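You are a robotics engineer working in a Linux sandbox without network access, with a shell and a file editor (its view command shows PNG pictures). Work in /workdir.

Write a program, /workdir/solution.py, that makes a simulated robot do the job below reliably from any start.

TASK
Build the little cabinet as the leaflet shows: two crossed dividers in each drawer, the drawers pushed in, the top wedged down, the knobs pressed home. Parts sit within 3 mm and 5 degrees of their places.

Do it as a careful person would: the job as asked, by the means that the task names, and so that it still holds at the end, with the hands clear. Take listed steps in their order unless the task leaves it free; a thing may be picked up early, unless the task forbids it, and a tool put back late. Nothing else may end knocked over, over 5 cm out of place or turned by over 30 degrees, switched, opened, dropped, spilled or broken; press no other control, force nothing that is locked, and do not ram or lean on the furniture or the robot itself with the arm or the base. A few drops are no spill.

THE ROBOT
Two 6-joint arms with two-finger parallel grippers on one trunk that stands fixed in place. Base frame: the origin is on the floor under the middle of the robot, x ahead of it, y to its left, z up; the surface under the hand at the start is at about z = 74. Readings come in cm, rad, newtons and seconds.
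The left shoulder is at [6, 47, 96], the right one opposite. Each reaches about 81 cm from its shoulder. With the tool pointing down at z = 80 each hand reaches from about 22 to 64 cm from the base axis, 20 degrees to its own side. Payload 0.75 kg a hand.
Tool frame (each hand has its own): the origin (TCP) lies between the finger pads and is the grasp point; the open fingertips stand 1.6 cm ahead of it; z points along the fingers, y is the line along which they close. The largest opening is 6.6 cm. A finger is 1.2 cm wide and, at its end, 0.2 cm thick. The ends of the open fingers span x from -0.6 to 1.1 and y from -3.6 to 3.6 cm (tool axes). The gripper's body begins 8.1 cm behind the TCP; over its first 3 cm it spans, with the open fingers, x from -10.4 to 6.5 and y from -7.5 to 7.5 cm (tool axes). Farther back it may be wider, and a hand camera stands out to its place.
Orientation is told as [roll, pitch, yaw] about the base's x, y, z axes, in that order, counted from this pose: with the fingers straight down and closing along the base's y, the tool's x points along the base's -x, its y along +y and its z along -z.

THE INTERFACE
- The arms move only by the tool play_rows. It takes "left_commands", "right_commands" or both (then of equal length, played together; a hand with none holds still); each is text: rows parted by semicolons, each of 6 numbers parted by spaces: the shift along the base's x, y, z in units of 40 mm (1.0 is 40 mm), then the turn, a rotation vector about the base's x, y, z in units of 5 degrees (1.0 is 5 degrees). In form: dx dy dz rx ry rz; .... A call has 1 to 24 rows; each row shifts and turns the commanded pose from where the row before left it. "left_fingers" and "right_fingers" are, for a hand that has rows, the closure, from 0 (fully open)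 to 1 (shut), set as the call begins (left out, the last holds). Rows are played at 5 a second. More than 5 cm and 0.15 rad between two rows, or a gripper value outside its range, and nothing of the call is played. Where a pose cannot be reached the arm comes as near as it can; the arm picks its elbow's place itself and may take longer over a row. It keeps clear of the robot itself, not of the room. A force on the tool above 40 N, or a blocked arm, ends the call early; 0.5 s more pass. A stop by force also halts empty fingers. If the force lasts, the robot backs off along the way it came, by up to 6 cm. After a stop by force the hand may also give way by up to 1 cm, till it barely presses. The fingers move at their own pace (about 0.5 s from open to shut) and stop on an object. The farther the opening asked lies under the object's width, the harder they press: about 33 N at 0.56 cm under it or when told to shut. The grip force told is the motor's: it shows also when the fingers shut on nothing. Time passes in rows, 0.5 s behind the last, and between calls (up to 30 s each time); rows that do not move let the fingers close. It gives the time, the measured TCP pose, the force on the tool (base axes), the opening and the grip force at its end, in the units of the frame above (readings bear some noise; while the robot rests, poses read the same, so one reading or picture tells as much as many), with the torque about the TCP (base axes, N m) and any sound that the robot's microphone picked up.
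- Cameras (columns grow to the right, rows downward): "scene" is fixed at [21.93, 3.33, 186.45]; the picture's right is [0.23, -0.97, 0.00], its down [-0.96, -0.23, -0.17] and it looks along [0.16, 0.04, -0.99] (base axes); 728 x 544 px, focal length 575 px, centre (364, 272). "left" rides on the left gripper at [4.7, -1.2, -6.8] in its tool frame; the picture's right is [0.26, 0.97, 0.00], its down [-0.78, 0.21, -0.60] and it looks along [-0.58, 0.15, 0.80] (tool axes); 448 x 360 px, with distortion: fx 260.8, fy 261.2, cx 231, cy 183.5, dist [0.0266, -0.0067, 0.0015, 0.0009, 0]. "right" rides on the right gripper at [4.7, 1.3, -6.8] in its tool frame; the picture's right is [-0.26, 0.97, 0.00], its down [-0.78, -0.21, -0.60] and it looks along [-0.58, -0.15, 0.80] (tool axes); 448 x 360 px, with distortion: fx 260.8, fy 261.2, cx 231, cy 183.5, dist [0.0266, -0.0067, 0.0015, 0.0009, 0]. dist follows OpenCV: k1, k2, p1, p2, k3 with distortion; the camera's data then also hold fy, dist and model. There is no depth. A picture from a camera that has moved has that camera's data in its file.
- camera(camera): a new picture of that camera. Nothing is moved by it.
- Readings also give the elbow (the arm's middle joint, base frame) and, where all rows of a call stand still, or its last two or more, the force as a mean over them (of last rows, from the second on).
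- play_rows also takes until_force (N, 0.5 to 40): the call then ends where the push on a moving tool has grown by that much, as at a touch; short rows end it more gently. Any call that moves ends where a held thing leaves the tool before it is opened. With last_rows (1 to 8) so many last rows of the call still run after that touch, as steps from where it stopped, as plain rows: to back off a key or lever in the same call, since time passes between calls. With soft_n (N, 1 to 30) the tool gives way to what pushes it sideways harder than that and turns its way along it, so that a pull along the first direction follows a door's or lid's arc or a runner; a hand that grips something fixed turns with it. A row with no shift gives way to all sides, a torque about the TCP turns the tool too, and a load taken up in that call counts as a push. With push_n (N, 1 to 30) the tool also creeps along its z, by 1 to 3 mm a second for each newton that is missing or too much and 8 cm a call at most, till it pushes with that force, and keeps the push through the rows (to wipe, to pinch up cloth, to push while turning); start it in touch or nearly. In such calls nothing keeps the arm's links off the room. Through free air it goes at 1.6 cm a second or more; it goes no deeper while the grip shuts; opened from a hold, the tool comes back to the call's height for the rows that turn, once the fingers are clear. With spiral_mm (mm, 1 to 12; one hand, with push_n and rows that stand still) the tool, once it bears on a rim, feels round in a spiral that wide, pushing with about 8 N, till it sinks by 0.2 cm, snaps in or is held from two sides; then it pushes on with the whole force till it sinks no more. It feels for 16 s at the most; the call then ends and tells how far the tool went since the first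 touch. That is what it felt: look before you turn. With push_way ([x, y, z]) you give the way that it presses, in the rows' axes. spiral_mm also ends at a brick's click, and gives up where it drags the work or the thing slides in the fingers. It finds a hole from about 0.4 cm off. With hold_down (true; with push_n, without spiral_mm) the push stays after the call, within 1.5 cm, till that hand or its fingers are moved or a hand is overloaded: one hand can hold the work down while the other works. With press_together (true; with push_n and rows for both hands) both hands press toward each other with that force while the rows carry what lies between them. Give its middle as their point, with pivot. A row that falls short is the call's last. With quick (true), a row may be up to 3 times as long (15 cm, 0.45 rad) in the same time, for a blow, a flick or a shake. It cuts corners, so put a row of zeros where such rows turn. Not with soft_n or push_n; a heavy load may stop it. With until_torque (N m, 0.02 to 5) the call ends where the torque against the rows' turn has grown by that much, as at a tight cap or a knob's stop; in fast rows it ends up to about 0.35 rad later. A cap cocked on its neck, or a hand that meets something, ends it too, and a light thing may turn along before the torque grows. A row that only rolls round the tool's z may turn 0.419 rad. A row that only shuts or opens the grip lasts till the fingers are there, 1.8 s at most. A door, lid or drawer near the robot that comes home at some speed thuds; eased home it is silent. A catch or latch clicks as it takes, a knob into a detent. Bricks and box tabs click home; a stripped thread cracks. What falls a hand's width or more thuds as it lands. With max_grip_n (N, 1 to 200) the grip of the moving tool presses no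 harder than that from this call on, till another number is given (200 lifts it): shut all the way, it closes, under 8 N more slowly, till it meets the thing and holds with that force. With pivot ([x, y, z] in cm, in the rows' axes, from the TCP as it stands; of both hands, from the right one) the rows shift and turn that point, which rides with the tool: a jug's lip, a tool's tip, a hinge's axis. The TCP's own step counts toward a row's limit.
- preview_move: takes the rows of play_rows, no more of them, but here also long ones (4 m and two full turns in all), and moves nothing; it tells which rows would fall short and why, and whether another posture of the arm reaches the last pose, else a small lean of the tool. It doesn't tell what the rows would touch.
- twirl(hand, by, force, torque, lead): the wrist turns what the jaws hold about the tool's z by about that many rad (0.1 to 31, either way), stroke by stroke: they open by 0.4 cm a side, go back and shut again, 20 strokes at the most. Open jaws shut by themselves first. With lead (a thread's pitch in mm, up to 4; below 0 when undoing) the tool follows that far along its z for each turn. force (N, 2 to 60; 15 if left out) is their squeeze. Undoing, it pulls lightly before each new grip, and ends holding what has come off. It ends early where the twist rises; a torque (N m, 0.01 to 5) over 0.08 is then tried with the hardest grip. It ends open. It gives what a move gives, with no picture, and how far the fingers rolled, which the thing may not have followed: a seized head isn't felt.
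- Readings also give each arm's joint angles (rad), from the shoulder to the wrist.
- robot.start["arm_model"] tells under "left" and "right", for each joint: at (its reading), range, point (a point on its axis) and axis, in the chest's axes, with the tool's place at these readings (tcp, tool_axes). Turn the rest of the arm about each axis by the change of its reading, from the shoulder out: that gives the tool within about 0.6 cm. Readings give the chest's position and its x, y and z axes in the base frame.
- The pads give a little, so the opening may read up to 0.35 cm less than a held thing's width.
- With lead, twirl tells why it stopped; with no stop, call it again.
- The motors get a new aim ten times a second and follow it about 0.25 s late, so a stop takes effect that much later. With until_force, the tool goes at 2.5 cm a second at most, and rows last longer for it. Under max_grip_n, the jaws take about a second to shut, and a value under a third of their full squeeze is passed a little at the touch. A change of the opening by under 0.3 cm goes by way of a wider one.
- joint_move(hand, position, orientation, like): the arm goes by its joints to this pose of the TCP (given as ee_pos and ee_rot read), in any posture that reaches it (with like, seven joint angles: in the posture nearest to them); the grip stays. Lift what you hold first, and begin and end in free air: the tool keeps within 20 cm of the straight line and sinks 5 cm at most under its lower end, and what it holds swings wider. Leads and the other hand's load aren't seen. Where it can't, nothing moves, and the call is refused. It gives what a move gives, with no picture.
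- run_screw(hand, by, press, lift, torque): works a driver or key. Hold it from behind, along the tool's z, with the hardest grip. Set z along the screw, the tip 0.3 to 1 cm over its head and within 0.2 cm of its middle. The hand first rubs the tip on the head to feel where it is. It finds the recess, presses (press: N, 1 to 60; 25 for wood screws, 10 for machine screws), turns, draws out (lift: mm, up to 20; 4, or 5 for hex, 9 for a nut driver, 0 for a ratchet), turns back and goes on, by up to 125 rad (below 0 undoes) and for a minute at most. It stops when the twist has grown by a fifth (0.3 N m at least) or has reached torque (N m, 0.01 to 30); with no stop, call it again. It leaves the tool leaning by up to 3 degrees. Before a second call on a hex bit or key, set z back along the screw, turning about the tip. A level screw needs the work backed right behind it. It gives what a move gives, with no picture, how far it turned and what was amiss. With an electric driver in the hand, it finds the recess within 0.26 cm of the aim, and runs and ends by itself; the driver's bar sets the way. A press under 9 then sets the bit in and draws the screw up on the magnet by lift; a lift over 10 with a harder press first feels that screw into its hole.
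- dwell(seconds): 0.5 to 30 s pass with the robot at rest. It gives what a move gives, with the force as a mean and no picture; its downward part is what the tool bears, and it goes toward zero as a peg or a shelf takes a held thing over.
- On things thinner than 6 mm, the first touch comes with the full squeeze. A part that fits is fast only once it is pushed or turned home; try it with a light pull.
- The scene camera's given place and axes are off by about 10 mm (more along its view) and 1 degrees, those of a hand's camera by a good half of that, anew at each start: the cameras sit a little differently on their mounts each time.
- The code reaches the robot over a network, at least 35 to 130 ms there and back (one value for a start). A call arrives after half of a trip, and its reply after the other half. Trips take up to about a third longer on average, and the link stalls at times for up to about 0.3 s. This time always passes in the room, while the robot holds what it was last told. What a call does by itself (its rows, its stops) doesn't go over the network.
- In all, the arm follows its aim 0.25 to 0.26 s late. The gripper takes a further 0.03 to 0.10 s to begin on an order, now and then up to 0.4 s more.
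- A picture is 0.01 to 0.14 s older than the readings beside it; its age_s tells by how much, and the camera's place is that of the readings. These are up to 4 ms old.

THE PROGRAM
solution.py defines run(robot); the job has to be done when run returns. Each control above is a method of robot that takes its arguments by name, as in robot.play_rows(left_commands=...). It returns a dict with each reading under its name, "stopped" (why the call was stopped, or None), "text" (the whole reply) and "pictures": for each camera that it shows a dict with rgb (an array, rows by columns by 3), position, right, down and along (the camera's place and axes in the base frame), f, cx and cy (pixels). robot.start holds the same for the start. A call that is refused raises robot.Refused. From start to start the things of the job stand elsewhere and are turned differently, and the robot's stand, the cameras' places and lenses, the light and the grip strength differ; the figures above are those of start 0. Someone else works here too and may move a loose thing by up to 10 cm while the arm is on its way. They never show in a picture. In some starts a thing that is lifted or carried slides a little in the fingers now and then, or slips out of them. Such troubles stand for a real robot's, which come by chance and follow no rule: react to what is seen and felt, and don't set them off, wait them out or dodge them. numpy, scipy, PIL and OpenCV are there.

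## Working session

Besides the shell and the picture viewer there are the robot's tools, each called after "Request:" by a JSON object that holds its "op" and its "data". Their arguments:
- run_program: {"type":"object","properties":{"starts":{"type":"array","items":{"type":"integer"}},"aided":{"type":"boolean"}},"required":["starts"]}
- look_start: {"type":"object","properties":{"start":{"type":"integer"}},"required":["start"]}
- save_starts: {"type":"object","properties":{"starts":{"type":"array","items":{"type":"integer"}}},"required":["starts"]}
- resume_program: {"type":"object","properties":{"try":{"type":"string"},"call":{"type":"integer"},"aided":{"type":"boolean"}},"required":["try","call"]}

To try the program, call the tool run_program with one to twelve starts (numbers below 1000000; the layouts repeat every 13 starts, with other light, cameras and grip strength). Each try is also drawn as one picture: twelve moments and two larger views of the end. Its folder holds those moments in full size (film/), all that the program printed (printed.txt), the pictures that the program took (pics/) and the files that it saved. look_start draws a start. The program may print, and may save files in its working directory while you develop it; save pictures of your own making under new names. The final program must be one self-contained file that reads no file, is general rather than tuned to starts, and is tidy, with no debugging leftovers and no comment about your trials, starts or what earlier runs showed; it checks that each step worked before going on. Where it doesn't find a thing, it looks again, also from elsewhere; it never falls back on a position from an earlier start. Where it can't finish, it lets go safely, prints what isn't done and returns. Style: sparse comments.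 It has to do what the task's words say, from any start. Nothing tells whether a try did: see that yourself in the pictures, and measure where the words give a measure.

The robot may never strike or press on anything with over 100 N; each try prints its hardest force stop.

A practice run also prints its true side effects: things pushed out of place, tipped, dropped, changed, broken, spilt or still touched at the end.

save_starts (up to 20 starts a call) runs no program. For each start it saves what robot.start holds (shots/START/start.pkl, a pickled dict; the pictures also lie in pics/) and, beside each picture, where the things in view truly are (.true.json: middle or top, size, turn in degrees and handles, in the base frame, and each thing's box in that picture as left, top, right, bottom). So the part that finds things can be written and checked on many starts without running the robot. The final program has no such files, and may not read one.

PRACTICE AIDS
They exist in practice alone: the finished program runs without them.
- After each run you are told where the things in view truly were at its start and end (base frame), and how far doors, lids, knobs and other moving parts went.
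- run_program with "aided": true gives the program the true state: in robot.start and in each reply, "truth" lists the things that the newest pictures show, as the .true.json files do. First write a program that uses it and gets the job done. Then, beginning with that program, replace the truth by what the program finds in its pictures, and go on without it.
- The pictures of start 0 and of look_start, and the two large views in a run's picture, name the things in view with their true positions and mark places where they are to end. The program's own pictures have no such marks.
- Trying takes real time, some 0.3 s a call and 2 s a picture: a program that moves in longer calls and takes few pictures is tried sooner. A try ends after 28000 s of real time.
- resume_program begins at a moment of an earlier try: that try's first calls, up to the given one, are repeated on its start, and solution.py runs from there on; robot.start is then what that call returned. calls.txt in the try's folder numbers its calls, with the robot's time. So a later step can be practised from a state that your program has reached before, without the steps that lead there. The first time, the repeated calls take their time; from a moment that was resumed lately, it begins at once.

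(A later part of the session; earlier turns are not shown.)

```bash
cd /workdir; cat src/l_press.py src/m_job.py src/n_run.py
```

```text
class Press(Hands):
    """Presses the knobs home while the other hand holds the cabinet down."""

    @contextlib.contextmanager
    def held_down(self, arm, way):
        """Keeps the cabinet from sliding or tipping; gives the arm's commanded posture for a push along the way."""
        top = self.the(TOP)

        def answer(push):
            return -HOLD_DOWN * EZ - COUNTER * push * way
        plan = self.plan_push(top, Seat(top.local, top.parent), vec(-3.7, 0, TOP_THICKNESS), [arm],
                              1.15 * answer(SNAP_FORCE), alone=False)
        if plan is None:
            raise Trouble("no hand can hold the cabinet down")
        self.face(top, -EZ, plan, False)
        self.touch(top, -EZ, plan)
        q = arm.q
        try:
            self.play({arm: [arm.command(q, 0, share * answer(0)) for share in (0.2, 0.4, 0.6, 0.8, 1, 1)]})
            yield lambda push: arm.command(q, 0, answer(push))
        finally:
            self.withdraw(arm, -EZ)

    def bear(self, arm, thing, way, bracing):
        """Presses ever harder, as far as the arm can, till the thing snaps home."""
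        start, aside, snaps, other = arm.tool.T, np.zeros(3), self.snaps, self.other(arm)

        def strayed():
            return apply(arm.tool.T, FINGER_TIP) - apply(start, FINGER_TIP)

        def in_line():
            return arm.joints(moved(start, way * np.clip(strayed() @ way, 0, 0.6)))
        try:
            for force in np.linspace(5, min(SNAP_FORCE, 1.05 * arm.strength(arm.q, way)), 8):
                aside -= 4 * (strayed() - way * (strayed() @ way))
                self.play({arm: [arm.command(in_line(), 0, force * way + aside)] * 2, other: [bracing(force)] * 2})
                if self.snaps > snaps or norm(strayed()) > 1.1:
                    break
            self.play({arm: [arm.command(arm.q, 0)] * 3, other: [bracing(0)] * 3})
            if arm.held:
                self.follow(arm, [in_line()] * 2, force=2 * way)
        finally:
            self.unsure(self.the(FOOT), 0.1, 0.01)
            if self.snaps > snaps:
                self.fast.add(thing)

    def lean(self, arm, seat, beside):
        """Lays the knob's peg lightly against the drawer; tells where the joints' readings then put the fingertips."""
        self.dip(arm, seat, beside, 0.3)
        self.follow(arm, [arm.joints(self.carrying(arm, seat.short_by(seat.depth - 0.3, beside)))] * 4, force=4 * seat.way)
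        return arm.read_tip()

    def work_in(self, arm, seat, eyes, short):
        """A peg sinks too little into its hole for that to be seen, so its depth is felt from the drawer's front."""
        if not seat.tight:
            return super().work_in(arm, seat, eyes, short)
        self.slide(arm, self.carrying(arm, seat.short_by(seat.depth + 0.6, 0.9 * EY)), 0.5)
        self.seated(seat.parent, seat.parent.seat)
        front = self.lean(arm, seat, 0.9 * EY)
        self.review(arm, seat, eyes)
        self.slide(arm, moved(arm.tool.T, -0.5 * seat.way), 0.5)

        def enters(beside):
            sunk = (self.lean(arm, seat, beside) - front) @ seat.way
            self.review(arm, seat, eyes)
            return sunk > 0.13
        self.peck(arm, seat, enters)
        with self.held_down(self.other(arm), seat.way) as bracing:
            self.bear(arm, arm.held, seat.way, bracing)
        if (arm.read_tip() - front) @ seat.way < 0.3:
            raise Trouble("the knob does not enter")

    def plan_press(self, knob, seat):
        return self.plan_push(knob, seat, KNOB_HEAD, self.arms, SNAP_FORCE * seat.way)

    def press(self, knob, seat):
        """Presses a knob home with the shut fingers."""
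        plan = self.plan_press(knob, seat)
        if plan is None:
            raise Trouble("no hand reaches the knob to press it")
        arm = plan.arm
        self.face(knob, seat.own_way, plan)
        with self.held_down(self.other(arm), seat.way) as bracing:
            self.touch(knob, seat.own_way, plan)
            try:
                self.bear(arm, knob, seat.way, bracing)
            finally:
                self.withdraw(arm, seat.way)
        if knob not in self.fast:
            raise Trouble("the knob does not snap home")
        self.seated(knob, seat)
        self.confirm([knob], arm)
BUILDING_ROOM = Shape([((-7, 8), (-10.1, 10.1), (-2.2, 17)), ((-18, 0), (-7.5, 7.5), (-0.6, 13))])
SURROUNDINGS = Shape(pieces=BUILDING_ROOM.pieces + [box_corners((-9, 24), (-17, 17), (-2.2, 3))])


def side_seat(foot, sign):
    return Seat(pose((0, sign * SIDE_Y, 0)), foot, TENON_DEPTH, box_corners((-3, 3), (0,), (-TENON_DEPTH,)))


def back_seat(foot):
    return Seat(pose((GROOVE_X, 0, 0)), foot, SIDE_HEIGHT, (7 * EY, -7 * EY), shorts=(0.0, 0.7, 1.4, 2.1, 2.8))


def divider_seat(drawer, shape):
    return Seat(flat(CROSSING_X, 0, DRAWER_FLOOR, QUARTER * (shape is SHORT_DIVIDER)), drawer, DRAWER_HEIGHT - DRAWER_FLOOR,
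                (shape.low * EY, shape.high * EY))


def drawer_seat(foot, level):
    return Seat(pose((-0.55, 0, RUNNER_TOPS[level])), foot, 9.9, box_corners((DRAWER_HALF,), (-6.5, 6.5), (1.8,)), EX,
                (0, 0, 0.25 if level == 2 else 0.1), (0.0, 2.0, 3.0, 3.7, 4.3, 5.0))


def top_seat(foot):
    return Seat(pose((0, 0, SIDE_HEIGHT)), foot, TENON_TOP - SIDE_HEIGHT, (SIDE_Y * EY, -SIDE_Y * EY))


def wedge_seat(foot, sign):
    return Seat(flat(0, sign * (SIDE_Y + 0.3), SIDE_HEIGHT + TOP_THICKNESS, -sign * QUARTER), foot, 2.6, [(2.3, 0, 0.4)], EX,
                (0, 0, 0.15), (0.0, 1.2))


def knob_seat(drawer):
    return Seat(pose((-DRAWER_HALF, 0, HOLE_HEIGHT)), drawer, PEG_LENGTH, [PEG_LENGTH * EX], EX, tight=True)


class Job(Press):
    """The leaflet's steps."""

    def begin(self):
        self.find_mounts()
        for arm in self.arms:
            self.place_joints(arm, PARKED[arm.side])
        view = self.view()
        self.find_large_parts(view)
        self.map_table(view)
        self.find_arm_errors()
        self.look(None)
        self.map_table(self.views[0])
        self.note_small_parts(self.views[0])

    def sites(self):
        """Poses of the foot at which the large things leave room to build, the likeliest first, each with a cost."""
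        foot = self.the(FOOT)
        places = np.array(list(itertools.product(range(40, 53), range(-6, 17), range(-20, 21, 10))))
        poses = [flat(x, y, TABLE + FOOT_HEIGHT, yaw * DEG) for x, y, yaw in places]
        things = self.obstacles([foot])
        gaps = self.gaps_at(BUILDING_ROOM, poses, [thing for thing in things if thing.shape not in RESTS])
        crowding = 3 * np.exp(-np.abs(gaps) / 0.8) + 2 * (self.gaps_at(BUILDING_ROOM, poses, things) < 0.3)
        odds = crowding + (((places - (45, 3, -5)) / (5, 10, 20)) ** 2).sum(1) + self.rng.uniform(size=len(places))
        return [(poses[k], crowding[k]) for k in np.argsort(odds) if gaps[k] > 0.3]

    def carcass(self, site):
        """The large parts in their order, each with its seat."""
        foot = self.the(FOOT)
        return [(foot, Seat(site)), *[(self.the(SIDES[sign]), side_seat(foot, sign)) for sign in (1, -1)],
                (self.the(BACK), back_seat(foot)),
                *[(drawer, drawer_seat(foot, level)) for level, drawer in enumerate(self.all_of(DRAWER))],
                (self.the(TOP), top_seat(foot))]

    def later_cost(self, site, thing):
        """What it would cost to mount a wedge or a knob from where it lies, once the large parts stand at a site."""
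        seat = knob_seat(self.all_of(DRAWER)[1]) if thing.shape is KNOB else wedge_seat(self.the(FOOT), 1)
        with contextlib.ExitStack() as built:
            for large, place in self.carcass(site):
                built.enter_context(imagined((large, place.T, place.parent)))
            return self.cost_of(thing, self.placings(thing, seat))

    def effort(self, site):
        """What the building would cost with the foot at a site."""
        foot, drawers = self.the(FOOT), self.all_of(DRAWER)
        knobs = [thing for thing in self.things + self.spots if thing.shape is KNOB] + [part(KNOB)] * 3
        steps = [*self.carcass(site), *[(part(WEDGE), wedge_seat(foot, sign)) for sign in (1, -1)],
                 (knobs[0], knob_seat(drawers[0])), (knobs[1], knob_seat(drawers[2]))]
        total = 0
        with contextlib.ExitStack() as built:
            for thing, seat in steps:
                placings = self.placings(thing, seat)
                plan = self.plan(thing, placings)
                cost = cheapest(placings.bounds, placings.surcharge)[1] + 3
                if plan is None and (cost == math.inf or thing.shape in (FOOT, *SIDES.values())):
                    return math.inf
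                total += min(cost, plan.cost) if plan else cost
                built.enter_context(imagined((thing, seat.T, seat.parent)))
            press = self.plan_press(knobs[0], knob_seat(drawers[0]))
        return total + 2 * press.cost if press else math.inf

    def choose_site(self):
        rated = []
        for site, crowding in self.sites()[:80]:
            with imagined(*[(thing, moved(thing.T, -50 * EZ), None) for thing in self.in_the_way(site, RESTS)]):
                cost = self.effort(site) + crowding
            if cost < math.inf:
                rated.append((cost, site))
            if len(rated) == 8:
                break
        if not rated:
            raise Trouble("there is no room to build")
        return min(rated, key=lambda entry: entry[0])[1]

    def in_the_way(self, site, shapes, room=BUILDING_ROOM):
        return [thing for thing in self.things + self.spots if thing.parent is None and thing.shape in shapes
                and self.gaps_at(thing.shape, [thing.T], [Frame(site, None, room)])[0] < 0.2]

    def clear(self, site):
        """Moves the small parts that lie in the way, or that no hand could take once the cabinet stands."""
        near = apply(site, (-14, 0, 0))[:2]
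        for thing in self.in_the_way(site, RESTS, SURROUNDINGS):
            thing = self.identify(thing) if thing in self.spots else thing
            later = functools.partial(self.later_cost, site, thing)
            if thing and (thing in self.in_the_way(site, RESTS) or later() == math.inf):
                if not self.relocate(thing, near, later, [Frame(site, None, BUILDING_ROOM)]):
                    self.relocate(thing, near, avoid=[Frame(site, None, SURROUNDINGS)])
        for thing in self.in_the_way(site, RESTS):
            raise Trouble(f"a {thing.name} is in the way")

    def part_for(self, shape, seat):
        """The part that is in the seat or in a hand; else the loose one that is easiest to bring there."""
        for thing in self.all_of(shape):
            if seat.has(thing) or self.holder(thing):
                return thing
        if shape in RESTS:
            self.find_small_part(shape)
        loose = [thing for thing in self.all_of(shape) if thing.parent is None or thing.parent.shape is DIVIDER_RACK]
        blocking = self.in_the_way(self.the(FOOT).T, [shape])
        return min(loose, key=lambda thing: (thing not in blocking, self.cost_of(thing, self.placings(thing, seat)), -thing.place[0]))

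    def set_foot(self):
        foot = self.the(FOOT)
        if not self.holder(foot):
            for arm in self.arms:
                if arm.held:
                    self.put_back(arm)
            self.site = self.choose_site()
            self.clear(self.site)
            self.fetch(foot, Seat(self.site))
        self.lay_down(self.holder(foot), self.site)

    def set_side(self, sign):
        self.mount(self.the(SIDES[sign]), side_seat(self.the(FOOT), sign))

    def set_back(self):
        self.mount(self.the(BACK), back_seat(self.the(FOOT)))

    def set_divider(self, drawer, shape):
        if self.holder(drawer):
            self.put_back(self.holder(drawer))
        seat = divider_seat(drawer, shape)
        divider = self.part_for(shape, seat)

        def effort():
            cost = max(self.cost_of(one, self.placings(one, divider_seat(drawer, one.shape))) for one in both)
            return cost if cost < 2 else math.inf
        both = [divider, self.part_for(SHORT_DIVIDER, divider_seat(drawer, SHORT_DIVIDER))]
        if divider.root.shape is DIVIDER_RACK and effort() == math.inf:
            self.relocate(drawer, drawer.place[:2], effort, [Frame(self.the(FOOT).T, None, BUILDING_ROOM)])
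        self.mount(divider, seat)

    def set_drawer(self, level):
        seat = drawer_seat(self.the(FOOT), level)
        drawer = self.part_for(DRAWER, seat)
        self.mount(drawer, seat)
        if norm(drawer.place - seat.place) > 0.2:
            knobs = [knob for knob in self.all_of(KNOB) if knob.parent is drawer]
            self.push(drawer, seat, apply(knobs[0].local, KNOB_HEAD) if knobs else vec(-DRAWER_HALF, 0, 2.95))

    def set_top(self):
        self.mount(self.the(TOP), top_seat(self.the(FOOT)))

    def set_wedge(self, sign):
        seat = wedge_seat(self.the(FOOT), sign)
        wedge = self.part_for(WEDGE, seat)
        self.mount(wedge, seat)
        if norm(wedge.place - seat.place) > 0.3:
            self.push(wedge, seat, vec(-2.3, 0, 0.65), 1.5)

    def set_knob(self, level):
        seat = knob_seat(sorted(self.all_of(DRAWER), key=lambda drawer: drawer.place[2])[level])
        knob = self.part_for(KNOB, seat)
        self.mount(knob, seat)
        if knob not in self.fast:
            self.press(knob, seat)

    def look_over(self):
        """Looks at all that is loose in the finished cabinet, and pushes home what has crept."""
        for level in range(3):
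            self.set_drawer(level)
        for sign in (1, -1):
            self.set_wedge(sign)

    def leave(self):
        """Puts down what the hands hold and takes them out of the way."""
        for arm in self.arms:
            with contextlib.suppress(Trouble):
                if arm.held and self.holds(arm):
                    self.put_back(arm)
            with contextlib.suppress(Trouble):
                self.park(arm)

    def steps(self):
        """What is to be done, in order: a name, the method and its arguments."""
        drawers, levels = sorted(self.all_of(DRAWER), key=lambda drawer: drawer.place[0]), ("bottom", "middle", "top")
        return ([("foot", self.set_foot)] + [(NAMES[SIDES[sign]], self.set_side, sign) for sign in (1, -1)]
                + [("back", self.set_back)]
                + [(f"{NAMES[shape]} {k + 1}", self.set_divider, drawer, shape)
                   for k, drawer in enumerate(drawers) for shape in (LONG_DIVIDER, SHORT_DIVIDER)]
                + [(f"{name} drawer", self.set_drawer, k) for k, name in enumerate(levels)] + [("top", self.set_top)]
                + [("left wedge", self.set_wedge, 1), ("right wedge", self.set_wedge, -1)]
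                + [(f"{name} knob", self.set_knob, k) for k, name in enumerate(levels)] + [("last check", self.look_over)])
def prepared(robot):
    """A job that knows where the parts are."""
    for tries_left in (2, 1, 0):
        job = Job(robot)
        try:
            job.begin()
            return job
        except Trouble:
            job.leave()
            if not tries_left:
                raise


def run(robot):
    try:
        job = prepared(robot)
    except Trouble as trouble:
        print(f"Nothing is built, because {trouble}.")
        return
    steps = job.steps()
    try:
        while steps:
            job.attempt(*steps[0][1:])
            del steps[0]
        print("The cabinet is built.")
    except Trouble as trouble:
        print(f"Not done, because {trouble}:", ", ".join(name for name, *_ in steps))
    job.leave()
```

```bash
cd /workdir; cat src/j_plan.py src/d_parts.py
```

```text
STAND_OFF, LIFT, HOVER, RACK_DEPTH = 5.0, 2.6, 2.5, 1.5
AWKWARD = 4.0
HOLD_DOWN, COUNTER, SNAP_FORCE = 23.0, 0.4, 24.0
HALF_TURN = flat(0, 0, 0, math.pi)
TIP_CORNERS = FINGER_TIP + box_corners((-0.49, 0.49), (-0.18, 0.18), (0,))


class Grip:
    """A way to hold a part: the tool's pose in the part's axes, the width held, and what speaks against it."""

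    def __init__(self, tip, across, ahead, width, spare, cost):
        R = np.column_stack([np.cross(across, ahead), across, ahead])
        self.T, self.width, self.cost = pose(tip - R @ FINGER_TIP, R), width, cost
        self.opening, self.parting = min(width + spare, OPEN), width + min(spare, 1.0)


def fan(middles, across, width, leans, beyond=1.0, spare=1.6, cost=0.0, down=-EZ, best=0):
    """Grips whose tips reach beyond each middle, leant about the line of closing by so many degrees."""
    return [Grip(middle + beyond * ahead, flip * across, ahead, width, spare, cost + ((lean - best) / 70) ** 2)
            for lean in (range(-leans, leans + 1, 10) if isinstance(leans, int) else leans)
            for ahead in [rot(across * lean * DEG) @ down] for middle in middles for flip in (1, -1)]


def low_fan(x, across, width, leans, cost=0.0, best=0, spare=1.6):
    """Grips on a low part, with the tips just above what it lies on."""
    return [grip for lean in leans for grip in fan([(x, 0, 0.25 + 0.49 * abs(math.sin(lean * DEG)))], across, width,
                                                   [lean], 0, spare, cost, best=best)]


def pushes(point, way):
    """Poses of the shut fingers whose foremost edge bears on a point along the way."""
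    basis = rot(np.cross(-EZ, way) * QUARTER) if abs(way[2]) < 0.5 else np.eye(3)
    for heading, lean, roll in itertools.product(range(0, 360, 30), (15, 30, 45, 60), range(0, 360, 45)):
        R = basis @ tool_axes(heading * DEG, lean * DEG, roll * DEG)
        corners = TIP_CORNERS @ R.T
        foremost = corners[corners @ way > (corners @ way).max() - 0.03].mean(0)
        if R[2, 2] < -0.49:
            yield Grip(point - foremost + R @ FINGER_TIP, R[:, 1], R[:, 2], 0, 0, (lean / 50) ** 2)


class Kind:
    """How parts of one shape are handled: their mass, their grips, the turns that leave them alike, grips that serve
    only to move them about the table, and angles by which the closing fingers can turn them into line."""

    def __init__(self, mass, grips, likes=(HALF_TURN,), table_grips=(), skews=()):
        self.mass, self.grips, self.table_grips = mass, grips, list(table_grips)
        self.likes = np.array([np.eye(4), *likes, *[flat(0, 0, 0, skew * DEG) for skew in skews]])
        self.like_costs = vec(0, *[0] * len(likes), *[3 + abs(skew) / 10 for skew in skews])


SIDE_GRIPS = fan([(0, 0, 14.9)], EX, 4.0, 70) + fan([(0, 0, 12.9)], EY, 1.2, 70, cost=3)
KINDS = {
    FOOT: Kind(0.31, fan([(0, y, -0.5) for y in (-8.83, 8.83)], EY, 1.93, 40, 0.8, 0.65)),
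    SIDES[1]: Kind(0.11, SIDE_GRIPS, ()),
    SIDES[-1]: Kind(0.11, SIDE_GRIPS, ()),
    BACK: Kind(0.065, [grip for y in (0, -1.5, 1.5, -3, 3) for grip in fan([(0, y, 12.1)], EX, 0.6, 70, cost=0.1 * y * y)]),
    TOP: Kind(0.19, fan([(0, 0, 3.3)], EX, 1.6, 50, 1.2)),
    DRAWER: Kind(0.17, fan([(-4.05, y, 2.6) for y in (-1.9, 1.9)], EX, 1.6, 50), (),
                 fan([(4.4, y, 2.6) for y in (-1.9, 1.9)], EX, 0.9, 30, cost=0.5)),
    LONG_DIVIDER: Kind(0.012, fan([(0, y, 2.4) for y in (-1.5, 1.5)], EX, 0.6, 50)),
    SHORT_DIVIDER: Kind(0.008, fan([(0, y, 2.4) for y in (-1.8, 1.8)], EX, 0.6, 50)),
    WEDGE: Kind(0.005, low_fan(-1.5, EY, 1.2, range(-45, 1, 9), best=-25) + low_fan(-1.5, EY, 1.2, range(9, 46, 9), 1), (),
                [grip for x in (0, -1.5, 1.2) for grip in low_fan(x, EY, 1.2, range(-45, 46, 9), 0.2 + abs(x) / 5, spare=2.8)]
                + low_fan(0, EY, 1.2, range(-45, 46, 9)) + low_fan(0, EX, 4.6, range(-45, 46, 9), 1),
                (-35, -25, -15, 15, 25, 35)),
    KNOB: Kind(0.005, [grip for roll in range(-90, 91, 15) for grip in fan(
        [(-1.35, 0, 0)], rot(EX * roll * DEG) @ EY, 2.2, (15, 25, 35, 45, 55), 0.55, down=EX, best=25)],
        [pose(R=rot(EX * roll * DEG)) for roll in range(15, 360, 15)]),
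}


class Seat(Frame):
    """Where a part belongs. In its own axes: its leading points, its way in, and the offset at which it enters best."""

    def __init__(self, local, parent=None, depth=0.0, leads=((0, 0, 0),), way=-EZ, entry=(0, 0, 0), shorts=(0.0,), tight=False):
        super().__init__(local, parent)
        self.depth, self.shorts, self.own_way, self.entry, self.tight = depth, shorts, way, vec(*entry), tight
        self.leads = np.array(leads, float)
        self.lead = self.leads.mean(0)

    @property
    def way(self):
        return self.T[:3, :3] @ self.own_way

    def has(self, thing):
        """Whether the thing has been let go in this seat, though it may not be home."""
        return thing.parent is self.parent and thing.seat is not None and norm(thing.seat.place - self.place) < 0.1

    def shortfall(self, thing):
        return (self.place - thing.place) @ self.way

    def short_by(self, distance, beside=0):
        return self.T @ pose(beside - distance * self.own_way)


class Plan:
    def __init__(self, cost, arm, grip, like=None, short=0.0):
        self.cost, self.arm, self.grip, self.like, self.short = cost, arm, grip, like, short


# By hand, grip and shortfall: a lower bound of the cost, and a function that tells the rest.
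Placings = collections.namedtuple("Placings", "grips shorts bounds surcharge")


def cheapest(bounds, surcharge, tries=2000):
    """The index of the least cost, and that cost, given lower bounds and a function that tells the rest."""
    best, least = None, math.inf
    for index in zip(*np.unravel_index(np.argsort(bounds, axis=None)[:tries], bounds.shape)):
        if bounds[index] >= least:
            break
        cost = bounds[index] + surcharge(*index)
        if cost < least:
            best, least = index, float(cost)
    return best, least


@contextlib.contextmanager
def imagined(*moves):
    """Lets things stand for a while at other poses, each given with what it would ride on."""
    before = [(thing, thing.local, thing.parent) for thing, _, _ in moves]
    for thing, T, parent in moves:
        thing.put(T, parent)
    try:
        yield
    finally:
        for thing, local, parent in before:
            thing.local, thing.parent = local, parent


class Planner(Survey):
    """Chooses the hand and the grip with which a part can be both taken and placed."""

    def room(self, arm, qs, gap, skip=(), alone=True):
        """The cost of how near the hand comes to things; infinite if it would touch."""
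        least = self.clearance(arm, qs, gap, skip=skip, alone=alone).min()
        return math.inf if least < 0.12 else 2 * math.exp(-least / 0.25)

    def room_at(self, arm, thing, T, qs, gap, alone=True):
        """The same, with the thing standing at another pose."""
        with imagined((thing, T, None)):
            return self.room(arm, qs, gap, alone=alone)

    def placings(self, thing, seat, only=None):
        """The ways to bring a thing to its seat: by either hand, or by one only while the other stays where it is."""
        kind = KINDS[thing.shape]
        grips = kind.grips + kind.table_grips * (seat.parent is None)
        tools = np.array([grip.T for grip in grips])[:, None]
        ends, hover = np.array([seat.short_by(short) for short in seat.shorts]) @ tools, seat.short_by(seat.depth + HOVER) @ tools
        qs, strains = zip(*[arm.reach(ends, backed(ends, 4), hover) for arm in self.arms])
        bounds = (np.array(strains) + [[grip.cost] for grip in grips] + 0.5 * np.array(seat.shorts)
                  + np.maximum(0, -ends[..., 2, 0]) + np.where(hover[..., 2, 2] > -0.15, math.inf, 0))
        bounds[[only not in (None, arm) for arm in self.arms]] = math.inf

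        @functools.cache
        def surcharge(a, g, s):
            arm, run = self.arms[a], qs[a][g, s]
            cost = self.room_at(arm, thing, seat.short_by(seat.shorts[s], seat.entry), run[:2], grips[g].parting, not only)
            if cost < math.inf:
                cost += self.room(arm, run[2:], grips[g].width, [thing])
            return cost + (0.15 * max(0, SNAP_FORCE - arm.strength(run[0], seat.way)) if seat.tight else 0)
        return Placings(grips, seat.shorts, bounds, surcharge)

    def plan(self, thing, placings, start=None):
        """The best of the placings for which the thing can also be taken from its start; None if there is none."""
        (grips, shorts, put_bounds, put_surcharge), kind = placings, KINDS[thing.shape]
        start = thing.T if start is None else start
        tools = start @ kind.likes @ np.array([grip.T for grip in grips])[:, None]
        qs, strains = map(np.array, zip(*[arm.reach(tools, backed(tools, STAND_OFF), pose(LIFT * EZ) @ tools)
                                          for arm in self.arms]))
        bounds = (strains + kind.like_costs + 0.03 * np.abs(qs[..., 0, 5])
                  + np.where(tools[..., 2, 2] > -0.15, math.inf, 0.3 * (1 + tools[..., 2, 2])))

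        @functools.cache
        def take_surcharge(a, g, k):
            return self.room_at(self.arms[a], thing, start, qs[a, g, k, :2], grips[g].opening)

        def surcharge(a, g, s, k):
            cost = put_surcharge(a, g, s)
            return cost + take_surcharge(a, g, k) if cost < math.inf else cost
        index, cost = cheapest(put_bounds[..., None] + bounds[:, :, None], surcharge)
        return index and Plan(cost, self.arms[index[0]], grips[index[1]], kind.likes[index[3]], shorts[index[2]])

    def plan_push(self, thing, seat, point, arms, force, alone=True):
        """The hand and its pose for pushing the thing home at a point, with a force; None if there is none."""
        grips = list(pushes(point, seat.own_way))
        tools = np.array([grip.T for grip in grips])
        qs, strains = map(np.array, zip(*[arm.reach(seat.short_by(0.5) @ tools, thing.T @ pose(-1.5 * seat.own_way) @ tools,
                                                    seat.short_by(-0.3) @ tools) for arm in arms]))

        def surcharge(a, g):
            arm, run = arms[a], qs[a, g]
            cost = self.room(arm, run[1:2], 0, alone=alone)
            if cost < math.inf:
                cost += self.room_at(arm, thing, seat.T, run[:1], 0) + self.room(arm, run[2:], 0, [thing], alone)
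            return cost + 0.01 * rows_between(arm.q, run[1]) + 0.3 * max(0, norm(force) - arm.strength(run[2], unit(force)))
        index, cost = cheapest(strains + [grip.cost for grip in grips], surcharge, 500)
        return index and Plan(cost, arms[index[0]], grips[index[1]])

    def gaps_at(self, shape, poses, things):
        """The least distance of a shape from the things, at each pose."""
        points = shape.skin(1.2)
        cloud = np.array([apply(T, points) for T in poses])
        return least_gap(cloud, np.zeros(len(points)), things, False)

    def on_the_table(self, shape, T):
        cells = np.round(cells_of(apply(T, shape.middle + 1.1 * (shape.corners - shape.middle)))).astype(int)
        return bool(np.all((cells >= 0) & (cells < self.table.shape)) and self.table[tuple(cells.T)].all())

    def free_places(self, thing, near, avoid, count=1500):
        """Poses on the table, about a point and the nearest first, at which the thing would have room, and how much."""
        rest = RESTS[thing.shape][0] if thing.shape in RESTS else resting(thing.shape)
        offsets = self.rng.normal(size=(count, 2)) * self.rng.uniform(2, 24, (count, 1))
        sway = math.pi if thing.shape is WEDGE else 0.6
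        poses = [flat(*(near + offset), 0, yaw_of(thing.T) * (thing.shape is not KNOB) + self.rng.uniform(-sway, sway)) @ rest
                 for offset in offsets[np.argsort(np.linalg.norm(offsets, axis=1))]]
        gaps, margins = (self.gaps_at(thing.shape, poses, things) for things in (self.obstacles([thing]), avoid))
        return [(T, gap) for T, gap, margin in zip(poses, gaps, margins)
                if gap > 1.5 and margin > 0.5 and self.on_the_table(thing.shape, T)]

    def cost_of(self, thing, placings):
        plan = self.plan(thing, placings)
        return plan.cost if plan else math.inf

    def plan_move(self, thing, near, onward, avoid):
        """A free place about a point and the plan that puts the thing there; `onward` tells the cost of going on from it."""
        grips = KINDS[thing.shape].grips + KINDS[thing.shape].table_grips
        if not self.plan(thing, Placings(grips, (0.0,), np.zeros((2, len(grips), 1)), lambda *_: 0.0)):
            return None
        found, places = [], self.free_places(thing, near, avoid)
        for T, gap in places[::1 + len(places) // 200]:
            with imagined((thing, T, None)):
                cost = onward() if len(found) < 5 else math.inf
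            plan = cost < math.inf and self.plan(thing, self.placings(thing, Seat(T)))
            if plan:
                found.append((cost + plan.cost - 0.6 * gap, T, plan))
        return min(found, key=lambda entry: entry[0])[1:] if found else None

    def plan_handover(self, thing, placings):
        """A pose in the air at which the thing can change hands, the giver's plan and the taker's."""
        found = []
        for x, y, yaw in itertools.product((28, 33), (-5, 0, 5), (-20, 0, 20)):
            T = flat(x, y, TABLE + 12, yaw * DEG)
            taking = self.gaps_at(thing.shape, [T], self.obstacles([thing]))[0] > 2.5 and self.plan(thing, placings, T)
            if taking:
                with taking.arm.imagined(taking.arm.joints(T @ taking.like @ taking.grip.T)):
                    giving = self.plan(thing, self.placings(thing, Seat(T), self.other(taking.arm)))
                if giving:
                    found.append((giving.cost + taking.cost, T, giving, taking))
        return min(found, key=lambda entry: entry[0])[1:] if found else None
# The kit. Every part's axes are those of the finished cabinet: x from front to back, y to the left, z up.

TABLE = 74.0
FOOT_HEIGHT, SIDE_Y, SIDE_HEIGHT, TENON_DEPTH, TENON_TOP = 2.2, 7.2, 13.0, 1.5, 16.6
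RUNNER_TOPS = (0.0, 4.6, 9.2)
GROOVE_X = 4.7
TOP_THICKNESS = 1.2
PEG_LENGTH, KNOB_HEIGHT, HOLE_HEIGHT = 1.05, 1.95, 2.0
KNOB_HEAD = -KNOB_HEIGHT * EX
DRAWER_HALF, DRAWER_HEIGHT, DRAWER_FLOOR, CROSSING_X = 4.85, 3.6, 0.55, 0.35


def mirrored(xs, ys, zs):
    return [(xs, ys, zs), (xs, (-ys[1], -ys[0]), zs)]


def peg_hole(middle, u, v, count=16):
    turn = np.arange(count + 1) * 2 * math.pi / count
    rim, out = middle + 0.44 * (np.outer(np.cos(turn), u) + np.outer(np.sin(turn), v)), np.cross(u, v)
    return [(a, b, out, out, True) for a, b in zip(rim, rim[1:])]


def side_shape(sign):
    """The left (+1) or right (-1) side, about the middle of the shoulder that stands on the foot."""
    def inward(a, b):
        return -sign * a, -sign * b
    board = (-0.6, 0.6)
    return Shape([((-5.6, 5.6), board, (0, SIDE_HEIGHT)), ((-3, 3), board, (-TENON_DEPTH, 0)),
                  ((-2, 2), board, (0, TENON_TOP))]
                 + [((-5.4, 4.3), inward(0.6, 1.3), (z - 0.8, z)) for z in RUNNER_TOPS[1:]],
                 [((4.32, 5.06), inward(0.1, 1), (-1, 14)), ((-0.67, 0.67), (-1, 1), (14.1, 15.38))], bevel=0.012)


def drawer_shape():
    inside = (DRAWER_FLOOR, 4)
    return Shape([((-DRAWER_HALF, DRAWER_HALF), (-6.5, 6.5), (0, DRAWER_HEIGHT))],
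                 [((-3.25, 3.95), (-5.6, 5.6), inside), ((-0.02, 0.72), (-5.9, 5.9), inside),
                  ((-3.55, 4.25), (-0.37, 0.37), inside)],
                 lines=peg_hole(vec(-DRAWER_HALF, 0, HOLE_HEIGHT), EZ, EY), bevel=0.012)


def finger_shape(sign):
    """One finger, about the place of its tip when the jaws are shut."""
    def at(x, y, z):
        return vec(x, sign * (y + 0.102 * (1.47 - z) + 0.016 * (x - 0.3)), z)
    inner = vec(0, -sign, -0.05)
    lines = [(at(-0.144, 0, 1.47), at(0.837, 0, 1.47), inner, inner, True),
             (at(-0.144, 0, 1.47), at(-2.253, 0, -4.5), inner, inner, True),
             (at(0.216, 0, -0.312), at(-1.1, 0, -4), inner, inner, True),
             (at(0.216, 0, -0.312), at(0.921, 0, -4), inner, inner, True),
             (at(0.834, 0.178, 1.47), at(1.54, 1.3, -2), EX, EX, True)]
    tip = [at(x, y, 1.47) for x in (-0.144, 0.837) for y in (0, 0.178)]
    waist = [at(x, y, -2.4) for x in (-1.51, 1.62) for y in (0, 1.42)]
    root = [at(x, y, -7.6) for x in (-3.3, 2.3) for y in (0, 2.3)]
    return Shape(lines=lines, pieces=[tip + waist, waist + root])


FOOT = Shape([((-6.1, 6.1), (-9.8, 9.8), (-FOOT_HEIGHT, 0))], mirrored((-3.07, 3.07), (6.53, 7.87), (-1.7, 1)))
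SIDES = {sign: side_shape(sign) for sign in (1, -1)}
BACK = Shape([((-0.3, 0.3), (-7, 7), (0, 12.9))], bevel=0.015)
TOP = Shape([((-6.1, 6.1), (-9.8, 9.8), (0, TOP_THICKNESS)), ((-0.8, 0.8), (-3.6, 3.6), (0, 4))],
            mirrored((-2.09, 2.09), (6.52, 7.88), (-1, 2)) + [((-1, 1), (-2.4, 2.4), (TOP_THICKNESS, 2.8))])
DRAWER = drawer_shape()
LONG_DIVIDER = Shape([((-0.3, 0.3), (-5.83, 5.83), (0, 3))], [((-1, 1), (-0.37, 0.37), (1.45, 4))], bevel=0.018)
SHORT_DIVIDER = Shape([((-0.3, 0.3), (-3.83, 3.83), (0, 3))], [((-1, 1), (-0.37, 0.37), (-1, 1.55))], bevel=0.018)
PANEL_RACK = Shape([((-8, 8), (-8, 8), (0, 2.2))])
DIVIDER_RACK = Shape([((-13, 13), (-6.75, 6.75), (0, 1.6))])
KNOB_BLOCK = Shape([((-6.5, 6.5), (-2, 2), (0, 1.6))],
                   lines=[line for x in (-4.5, 0, 4.5) for line in peg_hole(vec(x, 0, 1.6), EX, EY)])
WEDGE = convex_shape([(x, y, z) for x, z in ((-2.3, 0), (-2.3, 1.29), (2.17, 0.85), (2.3, 0.72), (2.3, 0))
                      for y in (-0.6, 0.6)])
KNOB = turned_shape([(-KNOB_HEIGHT, 0), (-1.88, 0.6), (-1.68, 1.08), (-0.85, 1.1), (-0.55, 0.62), (-0.3, 0.62), (-0.12, 0.72),
                     (0, 0.72), (0, 0.385), (0.93, 0.385), (PEG_LENGTH, 0.28), (PEG_LENGTH, 0)])
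FINGERS = {sign: finger_shape(sign) for sign in (1, -1)}
PALM = Shape(pieces=[box_corners((-3.3, 1.9), (-7.5, 7.5), (-10.5, -7.6)), box_corners((-3.6, 1.6), (-3, 3), (-22, -10)),
                     box_corners((-10.4, -3), (-2.4, 2.4), (-15.5, -8.1)), box_corners((1.9, 6.5), (-2.6, 2.6), (-10, -6.4))])
LIMB = Shape([((-3, 3), (-3.5, 3.5), (-2, 32))])
STAND = Shape([((-20, 18), (-70, 70), (60, 83.5)), ((-30, -14), (-70, 70), (60, 150))]
              + mirrored((-4, 16.5), (36.5, 57.5), (60, 86)) + mirrored((-1, 13), (40, 54), (60, 100)))


def resting(shape, turn=(0, 0, 0)):
    """The pose in which a shape, so turned, rests on the table with its middle over the origin."""
    R = rot(turn)
    return pose(-(R @ shape.middle) * (1, 1, 0) + EZ * (TABLE - (shape.corners @ R[2]).min()), R)
```

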